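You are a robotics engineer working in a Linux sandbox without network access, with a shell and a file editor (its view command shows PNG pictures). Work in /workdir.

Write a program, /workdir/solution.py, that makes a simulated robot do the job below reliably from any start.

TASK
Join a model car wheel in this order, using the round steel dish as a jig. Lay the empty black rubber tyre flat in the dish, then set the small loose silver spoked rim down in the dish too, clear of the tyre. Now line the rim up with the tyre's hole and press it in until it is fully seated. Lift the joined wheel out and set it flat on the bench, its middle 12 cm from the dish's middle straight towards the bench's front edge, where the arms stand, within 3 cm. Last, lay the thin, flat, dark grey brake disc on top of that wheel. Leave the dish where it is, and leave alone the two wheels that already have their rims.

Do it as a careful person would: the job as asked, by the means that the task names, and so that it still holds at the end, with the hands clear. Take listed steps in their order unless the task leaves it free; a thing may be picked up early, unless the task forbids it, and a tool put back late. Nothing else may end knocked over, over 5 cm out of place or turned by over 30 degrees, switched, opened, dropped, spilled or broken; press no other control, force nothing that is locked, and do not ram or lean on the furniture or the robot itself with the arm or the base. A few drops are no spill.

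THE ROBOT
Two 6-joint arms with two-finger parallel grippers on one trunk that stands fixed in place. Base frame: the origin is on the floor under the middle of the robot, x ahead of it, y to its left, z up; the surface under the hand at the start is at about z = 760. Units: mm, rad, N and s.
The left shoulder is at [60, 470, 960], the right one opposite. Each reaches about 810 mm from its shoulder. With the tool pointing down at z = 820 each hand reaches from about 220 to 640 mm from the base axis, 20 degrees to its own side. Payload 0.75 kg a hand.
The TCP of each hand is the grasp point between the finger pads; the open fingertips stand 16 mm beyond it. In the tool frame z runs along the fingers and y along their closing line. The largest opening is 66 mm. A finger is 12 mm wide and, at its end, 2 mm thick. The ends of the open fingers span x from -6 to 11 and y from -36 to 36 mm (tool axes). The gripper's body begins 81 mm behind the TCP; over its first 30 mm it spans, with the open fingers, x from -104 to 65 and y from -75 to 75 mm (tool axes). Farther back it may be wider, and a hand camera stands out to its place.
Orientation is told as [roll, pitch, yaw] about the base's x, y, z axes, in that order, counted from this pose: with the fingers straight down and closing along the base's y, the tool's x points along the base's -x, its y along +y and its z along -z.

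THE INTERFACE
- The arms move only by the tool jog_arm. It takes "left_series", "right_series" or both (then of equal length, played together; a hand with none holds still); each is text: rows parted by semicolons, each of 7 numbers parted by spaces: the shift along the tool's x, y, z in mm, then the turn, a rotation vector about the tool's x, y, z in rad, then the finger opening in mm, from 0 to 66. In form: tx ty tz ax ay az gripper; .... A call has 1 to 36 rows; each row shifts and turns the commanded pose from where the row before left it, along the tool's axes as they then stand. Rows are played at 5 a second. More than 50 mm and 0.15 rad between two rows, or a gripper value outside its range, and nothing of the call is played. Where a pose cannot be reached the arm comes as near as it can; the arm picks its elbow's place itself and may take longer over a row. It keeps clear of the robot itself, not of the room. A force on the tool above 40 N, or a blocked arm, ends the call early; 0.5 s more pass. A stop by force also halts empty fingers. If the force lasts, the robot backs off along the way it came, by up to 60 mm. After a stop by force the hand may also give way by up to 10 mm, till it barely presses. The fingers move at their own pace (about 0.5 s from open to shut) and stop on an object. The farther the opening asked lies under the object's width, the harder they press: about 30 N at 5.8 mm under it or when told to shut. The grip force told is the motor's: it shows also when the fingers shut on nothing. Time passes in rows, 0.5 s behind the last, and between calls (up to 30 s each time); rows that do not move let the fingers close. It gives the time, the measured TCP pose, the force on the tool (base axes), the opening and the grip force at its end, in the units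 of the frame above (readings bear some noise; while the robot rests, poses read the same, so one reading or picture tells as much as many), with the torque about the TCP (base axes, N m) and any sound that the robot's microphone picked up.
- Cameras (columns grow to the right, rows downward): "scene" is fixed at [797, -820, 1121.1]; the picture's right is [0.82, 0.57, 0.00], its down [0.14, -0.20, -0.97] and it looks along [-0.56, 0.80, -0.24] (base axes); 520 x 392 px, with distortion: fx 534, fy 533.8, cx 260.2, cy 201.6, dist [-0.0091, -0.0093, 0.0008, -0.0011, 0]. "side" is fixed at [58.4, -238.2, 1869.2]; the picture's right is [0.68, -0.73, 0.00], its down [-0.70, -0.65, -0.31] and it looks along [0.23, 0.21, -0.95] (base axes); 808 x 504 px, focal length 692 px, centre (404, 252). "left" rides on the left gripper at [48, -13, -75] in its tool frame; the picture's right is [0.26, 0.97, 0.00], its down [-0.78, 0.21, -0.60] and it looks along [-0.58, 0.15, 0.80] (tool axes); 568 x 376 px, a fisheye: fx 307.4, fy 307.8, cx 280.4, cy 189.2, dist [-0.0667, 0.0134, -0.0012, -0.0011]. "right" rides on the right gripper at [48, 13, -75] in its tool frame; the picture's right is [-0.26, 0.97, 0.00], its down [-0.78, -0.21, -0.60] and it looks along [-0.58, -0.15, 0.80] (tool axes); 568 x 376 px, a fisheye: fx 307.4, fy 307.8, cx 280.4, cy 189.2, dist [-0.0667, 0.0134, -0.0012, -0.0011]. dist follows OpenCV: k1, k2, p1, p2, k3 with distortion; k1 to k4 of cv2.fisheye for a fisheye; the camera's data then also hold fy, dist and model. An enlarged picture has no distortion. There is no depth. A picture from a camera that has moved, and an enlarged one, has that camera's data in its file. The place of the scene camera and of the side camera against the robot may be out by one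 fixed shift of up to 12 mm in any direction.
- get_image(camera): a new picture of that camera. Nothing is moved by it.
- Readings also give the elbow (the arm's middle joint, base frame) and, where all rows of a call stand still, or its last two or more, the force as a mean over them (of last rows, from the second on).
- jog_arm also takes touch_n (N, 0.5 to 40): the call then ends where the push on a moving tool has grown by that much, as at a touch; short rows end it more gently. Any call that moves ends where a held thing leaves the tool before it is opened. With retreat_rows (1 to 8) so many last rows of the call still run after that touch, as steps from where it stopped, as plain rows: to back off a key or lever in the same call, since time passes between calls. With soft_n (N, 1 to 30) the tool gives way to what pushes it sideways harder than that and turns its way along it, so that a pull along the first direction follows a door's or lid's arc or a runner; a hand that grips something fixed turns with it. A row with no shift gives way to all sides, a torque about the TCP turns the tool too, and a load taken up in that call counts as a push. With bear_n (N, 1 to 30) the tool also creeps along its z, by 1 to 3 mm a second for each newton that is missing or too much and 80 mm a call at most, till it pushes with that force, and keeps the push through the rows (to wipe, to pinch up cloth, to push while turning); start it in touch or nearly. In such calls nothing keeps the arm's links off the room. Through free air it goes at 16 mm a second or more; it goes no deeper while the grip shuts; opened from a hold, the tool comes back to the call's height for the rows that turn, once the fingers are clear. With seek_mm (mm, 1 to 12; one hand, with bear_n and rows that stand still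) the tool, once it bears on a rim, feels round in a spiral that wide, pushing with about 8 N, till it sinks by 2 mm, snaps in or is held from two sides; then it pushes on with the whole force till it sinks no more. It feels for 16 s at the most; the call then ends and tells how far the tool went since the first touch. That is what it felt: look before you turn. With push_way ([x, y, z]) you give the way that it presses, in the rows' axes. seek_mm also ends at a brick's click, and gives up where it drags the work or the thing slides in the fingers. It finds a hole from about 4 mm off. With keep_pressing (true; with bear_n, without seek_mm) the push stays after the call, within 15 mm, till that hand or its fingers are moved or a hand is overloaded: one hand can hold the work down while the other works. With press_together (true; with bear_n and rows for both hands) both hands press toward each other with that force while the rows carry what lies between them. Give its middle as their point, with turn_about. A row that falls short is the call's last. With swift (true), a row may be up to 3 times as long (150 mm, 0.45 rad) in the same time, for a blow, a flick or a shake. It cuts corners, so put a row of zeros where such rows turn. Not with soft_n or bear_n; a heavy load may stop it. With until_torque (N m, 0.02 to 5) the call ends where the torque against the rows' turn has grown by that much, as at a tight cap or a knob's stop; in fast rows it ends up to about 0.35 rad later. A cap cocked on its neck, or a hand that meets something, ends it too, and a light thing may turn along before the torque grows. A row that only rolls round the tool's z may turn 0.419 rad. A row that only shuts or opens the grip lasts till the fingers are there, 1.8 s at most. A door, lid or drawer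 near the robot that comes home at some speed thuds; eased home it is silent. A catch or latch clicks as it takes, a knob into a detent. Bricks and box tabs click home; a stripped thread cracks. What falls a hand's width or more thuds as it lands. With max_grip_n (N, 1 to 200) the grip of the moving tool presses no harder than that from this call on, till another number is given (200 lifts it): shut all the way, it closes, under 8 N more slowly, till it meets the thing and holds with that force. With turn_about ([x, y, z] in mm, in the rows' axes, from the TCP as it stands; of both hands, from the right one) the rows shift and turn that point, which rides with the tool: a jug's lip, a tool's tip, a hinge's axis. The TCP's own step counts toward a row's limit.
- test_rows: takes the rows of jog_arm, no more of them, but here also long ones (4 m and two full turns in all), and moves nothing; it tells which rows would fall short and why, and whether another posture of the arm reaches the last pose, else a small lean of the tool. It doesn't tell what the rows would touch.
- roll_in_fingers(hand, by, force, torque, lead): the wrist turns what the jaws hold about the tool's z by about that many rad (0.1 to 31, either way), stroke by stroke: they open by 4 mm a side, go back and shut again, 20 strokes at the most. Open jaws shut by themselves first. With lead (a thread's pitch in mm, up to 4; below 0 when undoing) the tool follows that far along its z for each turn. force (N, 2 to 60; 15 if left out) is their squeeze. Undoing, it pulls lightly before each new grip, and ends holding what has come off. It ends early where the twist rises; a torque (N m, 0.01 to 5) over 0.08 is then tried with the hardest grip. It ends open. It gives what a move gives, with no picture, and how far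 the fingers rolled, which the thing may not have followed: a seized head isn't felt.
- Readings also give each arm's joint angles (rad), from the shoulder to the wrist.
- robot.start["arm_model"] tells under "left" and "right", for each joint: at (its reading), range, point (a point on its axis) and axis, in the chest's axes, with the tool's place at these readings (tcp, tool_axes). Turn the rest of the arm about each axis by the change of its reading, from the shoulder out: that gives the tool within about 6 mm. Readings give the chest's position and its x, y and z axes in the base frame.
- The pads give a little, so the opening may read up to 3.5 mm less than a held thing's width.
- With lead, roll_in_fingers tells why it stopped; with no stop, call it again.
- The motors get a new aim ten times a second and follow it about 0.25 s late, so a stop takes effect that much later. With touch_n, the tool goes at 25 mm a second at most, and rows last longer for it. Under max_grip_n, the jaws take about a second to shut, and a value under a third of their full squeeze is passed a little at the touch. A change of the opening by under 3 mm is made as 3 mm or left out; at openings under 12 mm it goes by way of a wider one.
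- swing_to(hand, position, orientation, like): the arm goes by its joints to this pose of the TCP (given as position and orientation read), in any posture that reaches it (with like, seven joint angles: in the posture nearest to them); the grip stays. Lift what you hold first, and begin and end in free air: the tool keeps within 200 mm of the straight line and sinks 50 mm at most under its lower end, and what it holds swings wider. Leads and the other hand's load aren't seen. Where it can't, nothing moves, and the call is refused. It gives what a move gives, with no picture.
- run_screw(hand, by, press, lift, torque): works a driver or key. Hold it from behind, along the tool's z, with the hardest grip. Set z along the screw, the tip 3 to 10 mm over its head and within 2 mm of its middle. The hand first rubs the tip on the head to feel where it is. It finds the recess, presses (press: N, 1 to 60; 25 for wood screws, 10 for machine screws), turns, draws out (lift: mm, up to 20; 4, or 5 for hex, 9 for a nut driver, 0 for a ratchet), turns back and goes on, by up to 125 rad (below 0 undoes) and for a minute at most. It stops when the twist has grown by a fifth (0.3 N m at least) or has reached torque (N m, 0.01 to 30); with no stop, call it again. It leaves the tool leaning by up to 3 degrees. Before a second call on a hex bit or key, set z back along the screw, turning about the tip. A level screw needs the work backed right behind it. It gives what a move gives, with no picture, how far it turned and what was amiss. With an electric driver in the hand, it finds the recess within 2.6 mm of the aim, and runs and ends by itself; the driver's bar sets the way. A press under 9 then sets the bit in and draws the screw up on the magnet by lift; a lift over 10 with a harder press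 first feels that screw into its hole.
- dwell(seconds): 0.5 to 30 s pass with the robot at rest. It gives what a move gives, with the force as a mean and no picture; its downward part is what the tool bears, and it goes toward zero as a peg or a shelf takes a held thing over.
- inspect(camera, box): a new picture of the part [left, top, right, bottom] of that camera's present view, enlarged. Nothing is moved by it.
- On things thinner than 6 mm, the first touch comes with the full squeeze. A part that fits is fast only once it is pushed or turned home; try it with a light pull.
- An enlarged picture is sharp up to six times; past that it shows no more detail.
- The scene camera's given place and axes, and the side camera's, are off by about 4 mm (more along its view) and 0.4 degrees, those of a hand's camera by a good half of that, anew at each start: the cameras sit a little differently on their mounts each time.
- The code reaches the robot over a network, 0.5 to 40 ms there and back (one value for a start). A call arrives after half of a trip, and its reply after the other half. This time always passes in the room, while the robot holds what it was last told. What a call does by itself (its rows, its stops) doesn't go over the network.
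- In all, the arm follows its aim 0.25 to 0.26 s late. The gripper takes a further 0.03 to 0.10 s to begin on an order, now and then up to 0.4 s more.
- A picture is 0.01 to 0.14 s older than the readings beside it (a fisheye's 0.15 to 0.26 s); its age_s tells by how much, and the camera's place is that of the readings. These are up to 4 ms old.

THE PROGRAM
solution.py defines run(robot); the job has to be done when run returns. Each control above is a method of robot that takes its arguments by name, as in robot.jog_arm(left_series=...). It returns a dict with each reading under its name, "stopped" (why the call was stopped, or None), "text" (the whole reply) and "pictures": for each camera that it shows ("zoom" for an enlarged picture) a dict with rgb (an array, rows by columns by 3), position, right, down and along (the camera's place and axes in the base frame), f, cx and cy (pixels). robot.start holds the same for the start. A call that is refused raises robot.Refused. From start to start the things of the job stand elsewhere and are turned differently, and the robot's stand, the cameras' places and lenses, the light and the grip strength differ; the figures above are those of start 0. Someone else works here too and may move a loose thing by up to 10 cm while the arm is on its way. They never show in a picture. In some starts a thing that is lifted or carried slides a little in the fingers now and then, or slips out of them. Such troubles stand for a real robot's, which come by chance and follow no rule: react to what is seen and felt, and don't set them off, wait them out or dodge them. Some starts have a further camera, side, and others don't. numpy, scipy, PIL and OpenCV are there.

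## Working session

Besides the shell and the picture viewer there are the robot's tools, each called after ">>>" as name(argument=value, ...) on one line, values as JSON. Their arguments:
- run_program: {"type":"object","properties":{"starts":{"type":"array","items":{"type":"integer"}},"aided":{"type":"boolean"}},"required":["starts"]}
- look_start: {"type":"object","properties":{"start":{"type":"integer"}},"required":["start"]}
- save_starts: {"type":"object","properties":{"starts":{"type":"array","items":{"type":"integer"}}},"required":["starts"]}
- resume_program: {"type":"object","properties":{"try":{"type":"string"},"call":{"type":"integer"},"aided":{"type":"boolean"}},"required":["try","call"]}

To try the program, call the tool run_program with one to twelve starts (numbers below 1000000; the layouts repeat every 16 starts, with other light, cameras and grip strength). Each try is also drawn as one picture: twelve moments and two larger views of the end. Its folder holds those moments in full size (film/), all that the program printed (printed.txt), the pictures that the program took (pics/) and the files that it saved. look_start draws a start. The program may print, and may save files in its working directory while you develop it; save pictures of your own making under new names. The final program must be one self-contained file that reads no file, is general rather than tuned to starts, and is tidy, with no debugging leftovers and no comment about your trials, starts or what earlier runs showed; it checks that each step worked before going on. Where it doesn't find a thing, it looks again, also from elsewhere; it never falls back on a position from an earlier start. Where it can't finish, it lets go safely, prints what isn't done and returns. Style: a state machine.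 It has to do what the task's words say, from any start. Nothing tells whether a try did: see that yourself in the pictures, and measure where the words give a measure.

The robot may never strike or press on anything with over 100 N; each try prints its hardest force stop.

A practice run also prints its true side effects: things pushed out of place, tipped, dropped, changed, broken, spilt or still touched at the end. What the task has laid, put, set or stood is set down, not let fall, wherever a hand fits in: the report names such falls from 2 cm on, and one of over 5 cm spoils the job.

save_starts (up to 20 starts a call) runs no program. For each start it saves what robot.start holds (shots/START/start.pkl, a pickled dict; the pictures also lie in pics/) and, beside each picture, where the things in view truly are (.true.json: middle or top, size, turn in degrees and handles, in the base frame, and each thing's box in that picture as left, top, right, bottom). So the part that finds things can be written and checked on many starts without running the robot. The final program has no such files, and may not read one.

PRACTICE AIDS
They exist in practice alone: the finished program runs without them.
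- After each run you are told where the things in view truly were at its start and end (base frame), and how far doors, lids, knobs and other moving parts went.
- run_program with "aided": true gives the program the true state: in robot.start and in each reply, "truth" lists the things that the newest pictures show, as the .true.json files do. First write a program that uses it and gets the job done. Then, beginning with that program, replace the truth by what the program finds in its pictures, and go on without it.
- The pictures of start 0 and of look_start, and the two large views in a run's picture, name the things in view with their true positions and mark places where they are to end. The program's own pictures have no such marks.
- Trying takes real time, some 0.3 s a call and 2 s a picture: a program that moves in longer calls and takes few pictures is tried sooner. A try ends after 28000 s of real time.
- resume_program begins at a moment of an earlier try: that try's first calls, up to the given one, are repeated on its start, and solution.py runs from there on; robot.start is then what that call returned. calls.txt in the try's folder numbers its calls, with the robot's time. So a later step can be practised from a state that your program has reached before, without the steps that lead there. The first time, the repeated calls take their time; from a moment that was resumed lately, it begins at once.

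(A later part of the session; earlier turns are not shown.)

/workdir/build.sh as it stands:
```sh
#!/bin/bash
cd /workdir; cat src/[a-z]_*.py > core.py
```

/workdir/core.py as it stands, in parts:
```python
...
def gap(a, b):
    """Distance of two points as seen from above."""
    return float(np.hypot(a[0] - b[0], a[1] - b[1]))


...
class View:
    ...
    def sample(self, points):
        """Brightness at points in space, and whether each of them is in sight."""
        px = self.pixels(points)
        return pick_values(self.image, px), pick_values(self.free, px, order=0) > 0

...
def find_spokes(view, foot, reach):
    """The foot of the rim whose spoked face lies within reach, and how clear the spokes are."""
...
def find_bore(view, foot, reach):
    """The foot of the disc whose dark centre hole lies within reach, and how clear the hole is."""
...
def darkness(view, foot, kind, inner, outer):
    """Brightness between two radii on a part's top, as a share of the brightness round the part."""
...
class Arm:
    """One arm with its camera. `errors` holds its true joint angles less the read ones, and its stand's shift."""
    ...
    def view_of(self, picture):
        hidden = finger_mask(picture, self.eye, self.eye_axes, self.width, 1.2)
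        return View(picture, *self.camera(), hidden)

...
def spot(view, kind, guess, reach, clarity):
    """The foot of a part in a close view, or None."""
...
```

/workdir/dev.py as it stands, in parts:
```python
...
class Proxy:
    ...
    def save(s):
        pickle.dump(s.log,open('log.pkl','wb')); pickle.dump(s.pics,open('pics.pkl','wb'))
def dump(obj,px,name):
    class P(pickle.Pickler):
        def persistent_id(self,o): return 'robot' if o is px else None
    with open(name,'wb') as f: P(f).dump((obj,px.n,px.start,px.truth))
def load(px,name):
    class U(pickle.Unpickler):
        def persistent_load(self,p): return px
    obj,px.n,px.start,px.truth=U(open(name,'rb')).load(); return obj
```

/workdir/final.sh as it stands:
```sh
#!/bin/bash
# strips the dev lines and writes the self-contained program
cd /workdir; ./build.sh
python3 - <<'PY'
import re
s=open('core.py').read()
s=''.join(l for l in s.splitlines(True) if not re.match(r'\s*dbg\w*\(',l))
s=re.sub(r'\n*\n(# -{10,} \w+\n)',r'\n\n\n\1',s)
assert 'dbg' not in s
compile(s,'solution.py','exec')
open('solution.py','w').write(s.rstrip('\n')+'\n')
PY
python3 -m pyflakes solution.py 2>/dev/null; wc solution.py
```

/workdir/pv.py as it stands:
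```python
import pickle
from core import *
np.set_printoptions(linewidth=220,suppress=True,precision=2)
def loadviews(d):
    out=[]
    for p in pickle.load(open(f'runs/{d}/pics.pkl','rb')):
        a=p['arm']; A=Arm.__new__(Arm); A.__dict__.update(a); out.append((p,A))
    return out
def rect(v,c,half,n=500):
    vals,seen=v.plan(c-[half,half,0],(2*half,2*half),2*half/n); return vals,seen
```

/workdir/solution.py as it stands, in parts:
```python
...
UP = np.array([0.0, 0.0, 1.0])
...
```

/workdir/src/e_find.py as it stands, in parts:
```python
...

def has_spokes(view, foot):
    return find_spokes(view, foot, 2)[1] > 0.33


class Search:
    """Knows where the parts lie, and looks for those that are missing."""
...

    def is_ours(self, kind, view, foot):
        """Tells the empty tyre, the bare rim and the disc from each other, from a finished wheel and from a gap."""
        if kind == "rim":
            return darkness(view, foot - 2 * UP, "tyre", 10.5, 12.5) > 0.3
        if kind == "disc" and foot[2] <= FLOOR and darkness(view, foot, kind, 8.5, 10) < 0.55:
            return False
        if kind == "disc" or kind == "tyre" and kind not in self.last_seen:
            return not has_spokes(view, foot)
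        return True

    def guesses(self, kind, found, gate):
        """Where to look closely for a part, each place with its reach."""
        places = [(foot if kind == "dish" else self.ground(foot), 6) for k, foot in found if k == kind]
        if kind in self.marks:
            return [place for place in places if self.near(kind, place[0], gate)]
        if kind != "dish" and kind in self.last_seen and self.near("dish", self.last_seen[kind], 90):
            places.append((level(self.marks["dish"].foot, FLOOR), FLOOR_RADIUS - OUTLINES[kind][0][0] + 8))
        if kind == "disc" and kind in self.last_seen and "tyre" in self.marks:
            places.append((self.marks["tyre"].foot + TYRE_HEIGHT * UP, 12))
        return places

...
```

```bash
cd /workdir && cat > mont_end.py <<'EOF'
import sys,glob,re,os,numpy as np
from PIL import Image,ImageDraw
run=sys.argv[1]; S=200
ds=sorted(glob.glob(f'runs/{run}_start*'),key=lambda s:int(s.split('start')[1]))
def pics(d):
    calls=[l.split() for l in open(d+'/calls.txt') if l.strip() and l.split()[0].isdigit()]
    calls=[c for c in calls if c[-1] in('inspect','get_image')]
    P=sorted(p for p in glob.glob(d+'/pics/*.png') if not os.path.basename(p).startswith('000'))
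    return P
W=Image.new('RGB',(6*S,4*S)); D=ImageDraw.Draw(W)
for i,d in enumerate(ds):
    Z=[p for p in pics(d) if 'zoom' in p]
    for j,p in enumerate((Z[-5],Z[-1])):
        x,y=(2*(i%3)+j)*S,(i//3)*S
        W.paste(Image.open(p).convert('RGB').resize((S,S)),(x,y)); D.text((x+3,y+3),d.split('start')[1]+' '+os.path.basename(p)[:3],fill='red')
W.save('v/end.png')
EOF
python3 mont_end.py 023; for s in 104 106 109 110 111; do echo $s $(ls runs/023_start$s/pics | grep png | sed 's/.png//' | tr '\n' ' '); done
```

```text
104 000_left 000_right 000_scene 000_side 005_zoom 007_left 008_zoom 009_zoom 010_zoom 013_left 014_zoom 016_left 017_zoom 018_zoom 020_left 021_zoom 022_zoom 025_left 026_zoom 030_zoom 032_right 033_zoom 035_right 036_zoom 038_zoom 039_zoom 041_right 042_zoom 044_right 045_zoom 046_zoom 049_right 050_zoom 051_zoom 055_zoom 057_zoom 064_zoom 069_left 070_zoom 083_zoom 085_zoom 087_zoom 093_zoom 098_left 099_zoom 108_zoom 110_zoom 113_zoom 120_zoom 131_zoom 133_zoom 134_zoom 156_zoom 157_zoom 170_zoom 172_zoom 180_zoom 183_left 187_zoom 197_zoom 201_zoom 203_right 205_right 206_zoom 208_zoom 210_zoom 220_zoom 225_zoom 226_zoom 233_zoom 235_zoom 236_zoom 239_right
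106 000_left 000_right 000_scene 000_side 005_zoom 007_left 008_zoom 010_left 012_zoom 013_zoom 015_left 016_zoom 018_left 019_zoom 020_zoom 021_zoom 024_left 025_zoom 026_zoom 030_zoom 033_right 035_right 038_right 039_zoom 040_zoom 042_right 043_zoom 046_right 047_zoom 051_zoom 053_zoom 060_zoom 065_left 066_zoom 076_zoom 079_zoom 081_zoom 087_zoom 092_left 093_zoom 102_zoom 104_zoom 107_zoom 115_zoom 125_zoom 128_zoom 129_zoom 150_zoom 151_zoom 163_zoom 166_zoom 171_zoom 175_left 177_zoom 187_zoom 189_zoom 192_left 193_zoom 195_left 196_zoom 198_left 199_zoom 201_left 202_zoom 204_left 205_zoom 208_left 210_left 211_zoom 213_left 214_zoom 218_zoom 220_zoom 226_zoom 231_zoom 232_zoom 240_zoom 242_zoom 243_zoom 247_left
109 000_left 000_right 000_scene 000_side 005_zoom 007_left 008_zoom 009_zoom 010_zoom 011_zoom 014_left 015_zoom 017_left 018_zoom 020_left 021_zoom 023_zoom 024_zoom 026_left 027_zoom 031_zoom 033_right 036_right 037_zoom 038_zoom 040_right 041_zoom 042_zoom 044_right 045_zoom 047_zoom 049_right 050_zoom 051_zoom 054_zoom 056_right 057_zoom 060_zoom 062_zoom 069_zoom 076_right 077_zoom 088_zoom 093_zoom 096_zoom 102_zoom 107_zoom 116_zoom 120_zoom 123_zoom 128_zoom 133_right 134_zoom 146_zoom 148_zoom 150_zoom 156_zoom 170_zoom 173_zoom 174_zoom 193_zoom 194_zoom 206_zoom 208_zoom 214_zoom 217_right 220_zoom 228_zoom 232_zoom 234_zoom 241_zoom 247_zoom 248_zoom 258_zoom 260_zoom 261_zoom 263_left
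110 000_left 000_right 000_scene 000_side 005_zoom 007_left 008_zoom 009_zoom 012_left 013_zoom 015_left 016_zoom 017_zoom 020_left 021_zoom 023_left 024_zoom 028_zoom 030_right 031_zoom 034_right 035_zoom 036_zoom 038_right 039_zoom 040_zoom 041_zoom 044_right 045_zoom 047_right 048_zoom 051_zoom 053_zoom 061_zoom 066_right 067_zoom 077_zoom 080_zoom 082_zoom 088_zoom 095_right 096_zoom 104_zoom 107_zoom 109_zoom 115_zoom 126_zoom 128_zoom 129_zoom 145_zoom 146_zoom 159_zoom 161_zoom 167_zoom 170_right 173_zoom 182_zoom 184_zoom 186_right 187_zoom 189_zoom 192_zoom 197_zoom 202_zoom 203_zoom 211_zoom 213_zoom 214_zoom 216_right
111 000_left 000_right 000_scene 000_side 005_zoom 007_left 008_zoom 009_zoom 012_left 013_zoom 014_zoom 016_left 017_zoom 019_left 020_zoom 022_zoom 023_zoom 025_left 026_zoom 030_zoom 033_right 035_right 036_zoom 039_right 040_zoom 041_zoom 043_right 046_right 050_zoom 052_zoom 059_zoom 064_left 065_zoom 075_zoom 078_zoom 080_zoom 086_zoom 091_left 092_zoom 102_zoom 104_zoom 107_zoom 113_zoom 123_zoom 125_zoom 126_zoom 148_zoom 149_zoom 164_zoom 166_zoom 173_zoom 176_left 178_zoom 186_zoom 188_zoom 191_left 193_left 194_zoom 196_left 198_left 199_zoom 201_left 202_zoom 206_zoom 208_zoom 215_zoom 221_zoom 222_zoom 232_zoom 235_zoom 236_zoom 238_right
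```

View /workdir/v/end.png

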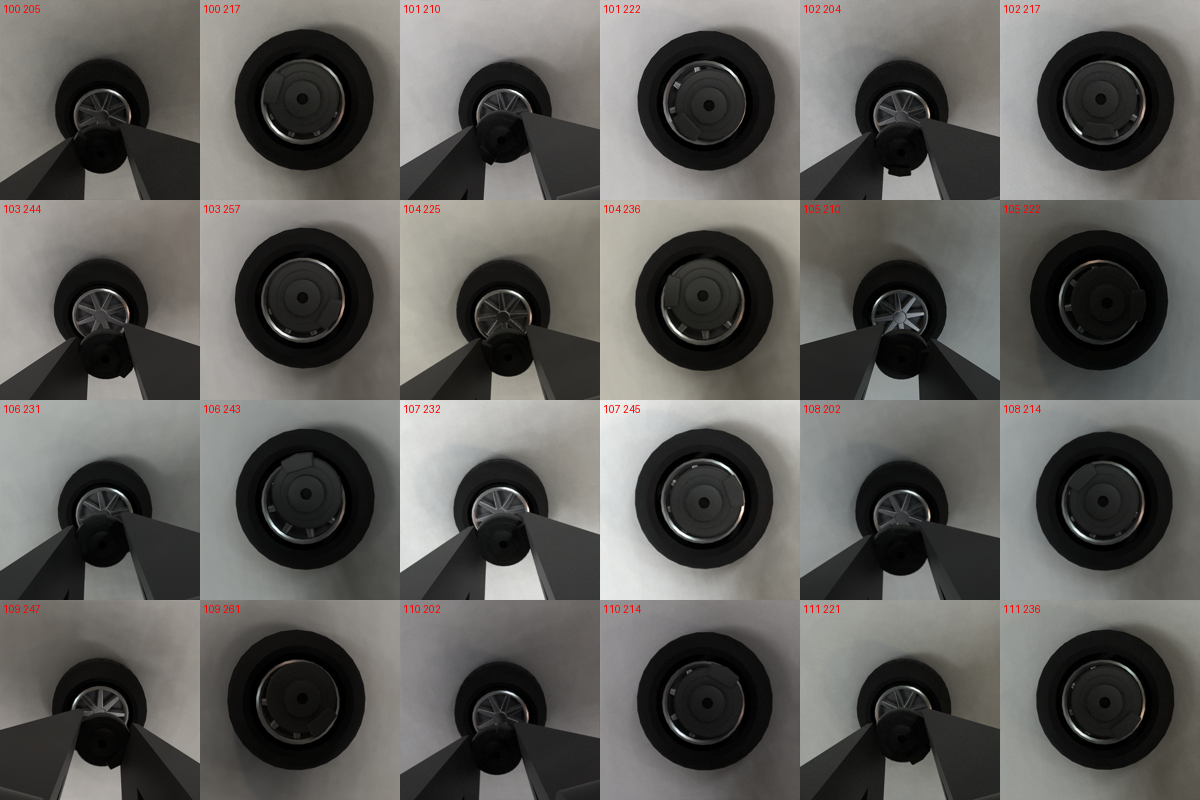

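```bash
cd /workdir && python3 - <<'EOF'
import json,numpy as np
from PIL import Image,ImageDraw
rows={104:['201_zoom','205_right','206_zoom','208_zoom'],106:['189_zoom','213_left','214_zoom','218_zoom'],109:['054_zoom','056_right','057_zoom','060_zoom'],110:['184_zoom','186_right','187_zoom','189_zoom'],111:['188_zoom','201_left','202_zoom','206_zoom']}
S=190; W=Image.new('RGB',(4*S+100,5*S)); D=ImageDraw.Draw(W)
for i,(s,ps) in enumerate(rows.items()):
    x=0
    for p in ps:
        f=f'runs/023_start{s}/pics/{p}'; im=Image.open(f+'.png').convert('RGB'); w=S if 'zoom' in p else S+100
        W.paste(im.resize((w,S)),(x,i*S)); D.text((x+3,i*S+3),f'{s} {p}',fill='red'); x+=w
        if 'zoom' in p:
            j=json.load(open(f+'.json')); o=np.array(j['position']); A=np.stack([j['right'],j['down'],j['along']],1)
            r=A@np.array([(im.size[0]/2-j['cx'])/j['f'],(im.size[1]/2-j['cy'])/j['f'],1]); print(s,p,'looks at',(o+r*(765-o[2])/r[2]).round()[:2])
W.save('v/setb.png')
EOF
```

```text
104 201_zoom looks at [ 368. -178.]
104 206_zoom looks at [ 403. -265.]
104 208_zoom looks at [ 409. -260.]
106 189_zoom looks at [402. 206.]
106 214_zoom looks at [ 392. -159.]
106 218_zoom looks at [ 399. -152.]
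109 054_zoom looks at [364.   0.]
109 057_zoom looks at [325.  68.]
109 060_zoom looks at [328.  60.]
110 184_zoom looks at [ 434. -229.]
110 187_zoom looks at [ 358. -250.]
110 189_zoom looks at [ 365. -249.]
111 188_zoom looks at [399. 207.]
111 202_zoom looks at [359. -89.]
111 206_zoom looks at [366. -87.]
```

View /workdir/v/setb.png

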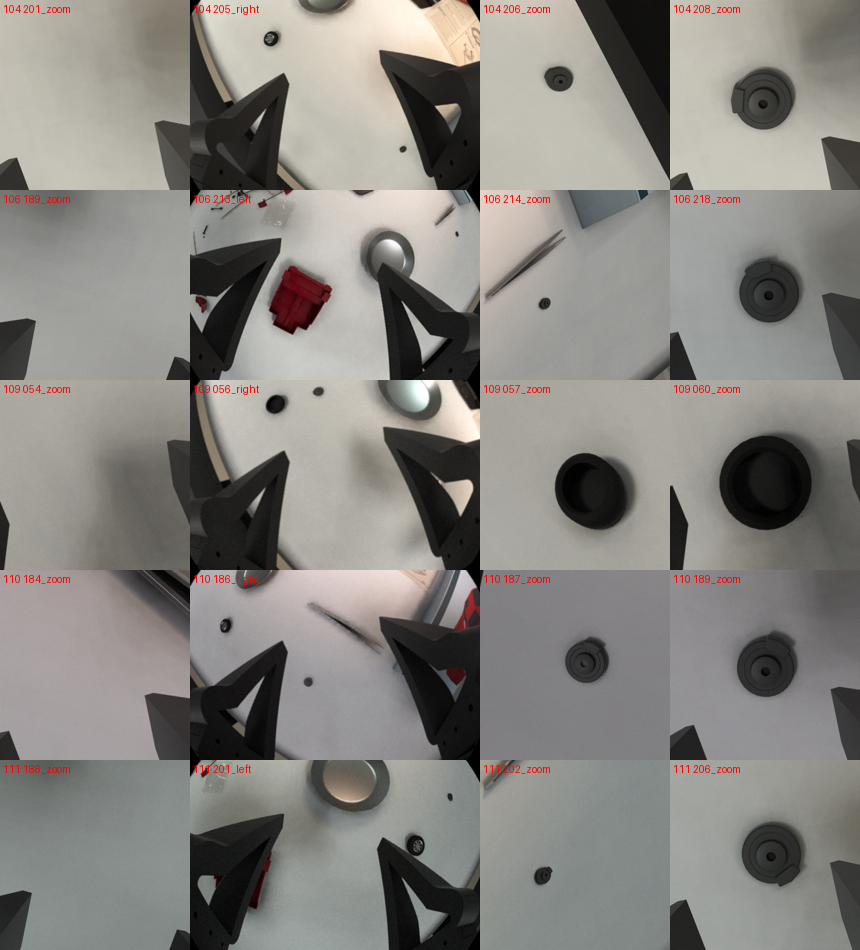

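```bash
cd /workdir && cat > t_disc3.py <<'EOF'
from pv import *
import glob,re,core
core.dbg=lambda *a:None
out=[]
for d in sorted(glob.glob('runs/0[012][0-9]_start*')):
    if d[5:8]<'012': continue
    try: P={p['n']:p for p in pickle.load(open(d+'/pics.pkl','rb'))}; L=open(d+'/log.txt').read().split('\n')
    except Exception as e: continue
    G=[]
    for l in L:
        if '] look ' in l: G=[np.array([float(a),float(b),760.]) for a,b in re.findall(r'disc \[(\S+) (\S+)\]',l)]
        elif 'STATE' in l or 'carry' in l: G=[]
        m=re.match(r'\[(\d+)\]\s+measure disc ',l)
        if not m or not G: continue
        p=P.get(int(m[1]))
        if p is None or not p.get('arm') or len(p['truth'])<4 and 'disc' not in p['truth']: continue
        A=Arm.__new__(Arm); A.__dict__.update(p['arm']); v=A.view_of(p['pic'])
        for g in G:
            if not v.sample(np.array([g]))[1].all(): continue
            f=spot(v,'disc',g,6,.33)
            if f is None: continue
            T={k:gap(t['centre'],f) for k,t in p['truth'].items()}; lab=min(T,key=T.get)
            if T[lab]>35: lab='other'
            out.append((lab,find_bore(v,f,1.5)[1],find_bore(v,f,2.5)[1],darkness(v,f,'disc',0,4),darkness(v,f,'disc',8.5,10),find_spokes(v,f,2)[1],find_spokes(v,f,5)[1],np.linalg.norm(v.origin-f),d[5:],p['n']))
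pickle.dump(out,open('disc3.pkl','wb'))
print('bore1.5 bore2.5 dark around spokes2 spokes5 dist')
for lab in set(r[0] for r in out):
    o=[r for r in out if r[0]==lab]; A=np.array([r[1:8] for r in o]); print(lab,len(o)); print(np.percentile(A,[0,5,25,50,75,95,100],axis=0))
for r in sorted([r for r in out if r[0]=='disc'],key=lambda r:r[2])[:8]: print(np.array(r[1:8]),*r[8:])
EOF
python3 t_disc3.py
```

```text
bore1.5 bore2.5 dark around spokes2 spokes5 dist
rim 19
[[ -0.15  -0.1    0.39   0.77   0.13   0.24 235.01]
 [ -0.13  -0.09   0.39   0.77   0.13   0.26 235.18]
 [ -0.11  -0.03   0.44   0.78   0.15   0.71 238.04]
 [ -0.09   0.02   0.48   0.79   0.71   0.73 243.53]
 [ -0.07   0.04   0.5    0.8    0.73   0.83 275.63]
 [ -0.04   0.06   0.51   0.84   0.74   0.92 289.02]
 [ -0.03   0.07   0.52   0.86   0.77   0.92 289.4 ]]
disc 185
[[  0.51   0.51   0.08   0.66   0.07   0.1   99.93]
 [  0.73   0.73   0.14   0.81   0.09   0.12 105.4 ]
 [  1.07   1.07   0.25   0.9    0.1    0.14 228.83]
 [  1.23   1.23   0.26   0.94   0.11   0.15 252.39]
 [  1.39   1.39   0.29   0.96   0.15   0.16 296.56]
 [  1.56   1.56   0.35   0.97   0.17   0.18 398.55]
 [  1.81   1.81   0.39   0.98   0.18   0.19 434.1 ]]
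other 3
[[ -0.04   0.     0.15   0.75   0.16   0.16 273.42]
 [  0.05   0.09   0.16   0.77   0.16   0.16 282.16]
 [  0.41   0.43   0.21   0.85   0.16   0.16 317.16]
 [  0.86   0.86   0.27   0.95   0.17   0.17 360.91]
 [  1.06   1.06   0.27   0.96   0.18   0.18 362.54]
 [  1.23   1.23   0.28   0.96   0.19   0.19 363.84]
 [  1.27   1.27   0.28   0.96   0.19   0.19 364.16]]
[  0.51   0.51   0.35   0.96   0.1    0.12 243.05] 016_start11 19
[  0.6    0.6    0.32   0.97   0.15   0.14 232.69] 019_start9 24
[  0.6    0.6    0.39   0.97   0.14   0.17 242.85] 020_start22 27
[  0.61   0.61   0.32   0.97   0.15   0.14 233.59] 022_start9 24
[  0.62   0.62   0.37   0.95   0.1    0.14 243.12] 021_start27 39
[  0.62   0.62   0.36   0.96   0.1    0.14 242.62] 020_start27 38
[  0.63   0.63   0.35   0.96   0.11   0.14 240.79] 021_start43 38
[  0.68   0.68   0.35   0.97   0.14   0.16 231.64] 017_start0 28
```

```bash
cd /workdir && python3 - <<'EOF'
def sub(f,a,b):
    s=open(f).read(); assert s.count(a)==1,(f,a,s.count(a)); open(f,'w').write(s.replace(a,b))
E='src/e_find.py'
sub(E,'''def has_spokes(view, foot):
    return find_spokes(view, foot, 2)[1] > 0.33


''','')
s=open(E).read(); a=s.index('    def is_ours'); b=s.index('    def guesses')
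s=s[:a]+'''    def is_ours(self, kind, view, foot):
        """Tells the empty tyre, the bare rim and the disc from each other and from a finished wheel."""
        if kind == "rim":
            return darkness(view, foot - 2 * UP, "tyre", 10.5, 12.5) > 0.3
        if kind == "disc":
            # A lost disc may have turned over; then the bench all round it tells it from a gap at the bench's edge.
            lies_free = kind in self.last_seen and darkness(view, foot, kind, 8.5, 10) > 0.55
            return lies_free or find_bore(view, foot, 1.5)[1] > 0.25
        return kind == "dish" or kind in self.last_seen or find_spokes(view, foot, 2)[1] < 0.33

'''+s[b:]
open(E,'w').write(s)
EOF
./final.sh; grep -n "has_spokes" solution.py; awk 'length>120' solution.py; python3 -c "import solution; print('imports')"
```

```text
 1362  7402 60149 solution.py
imports
```

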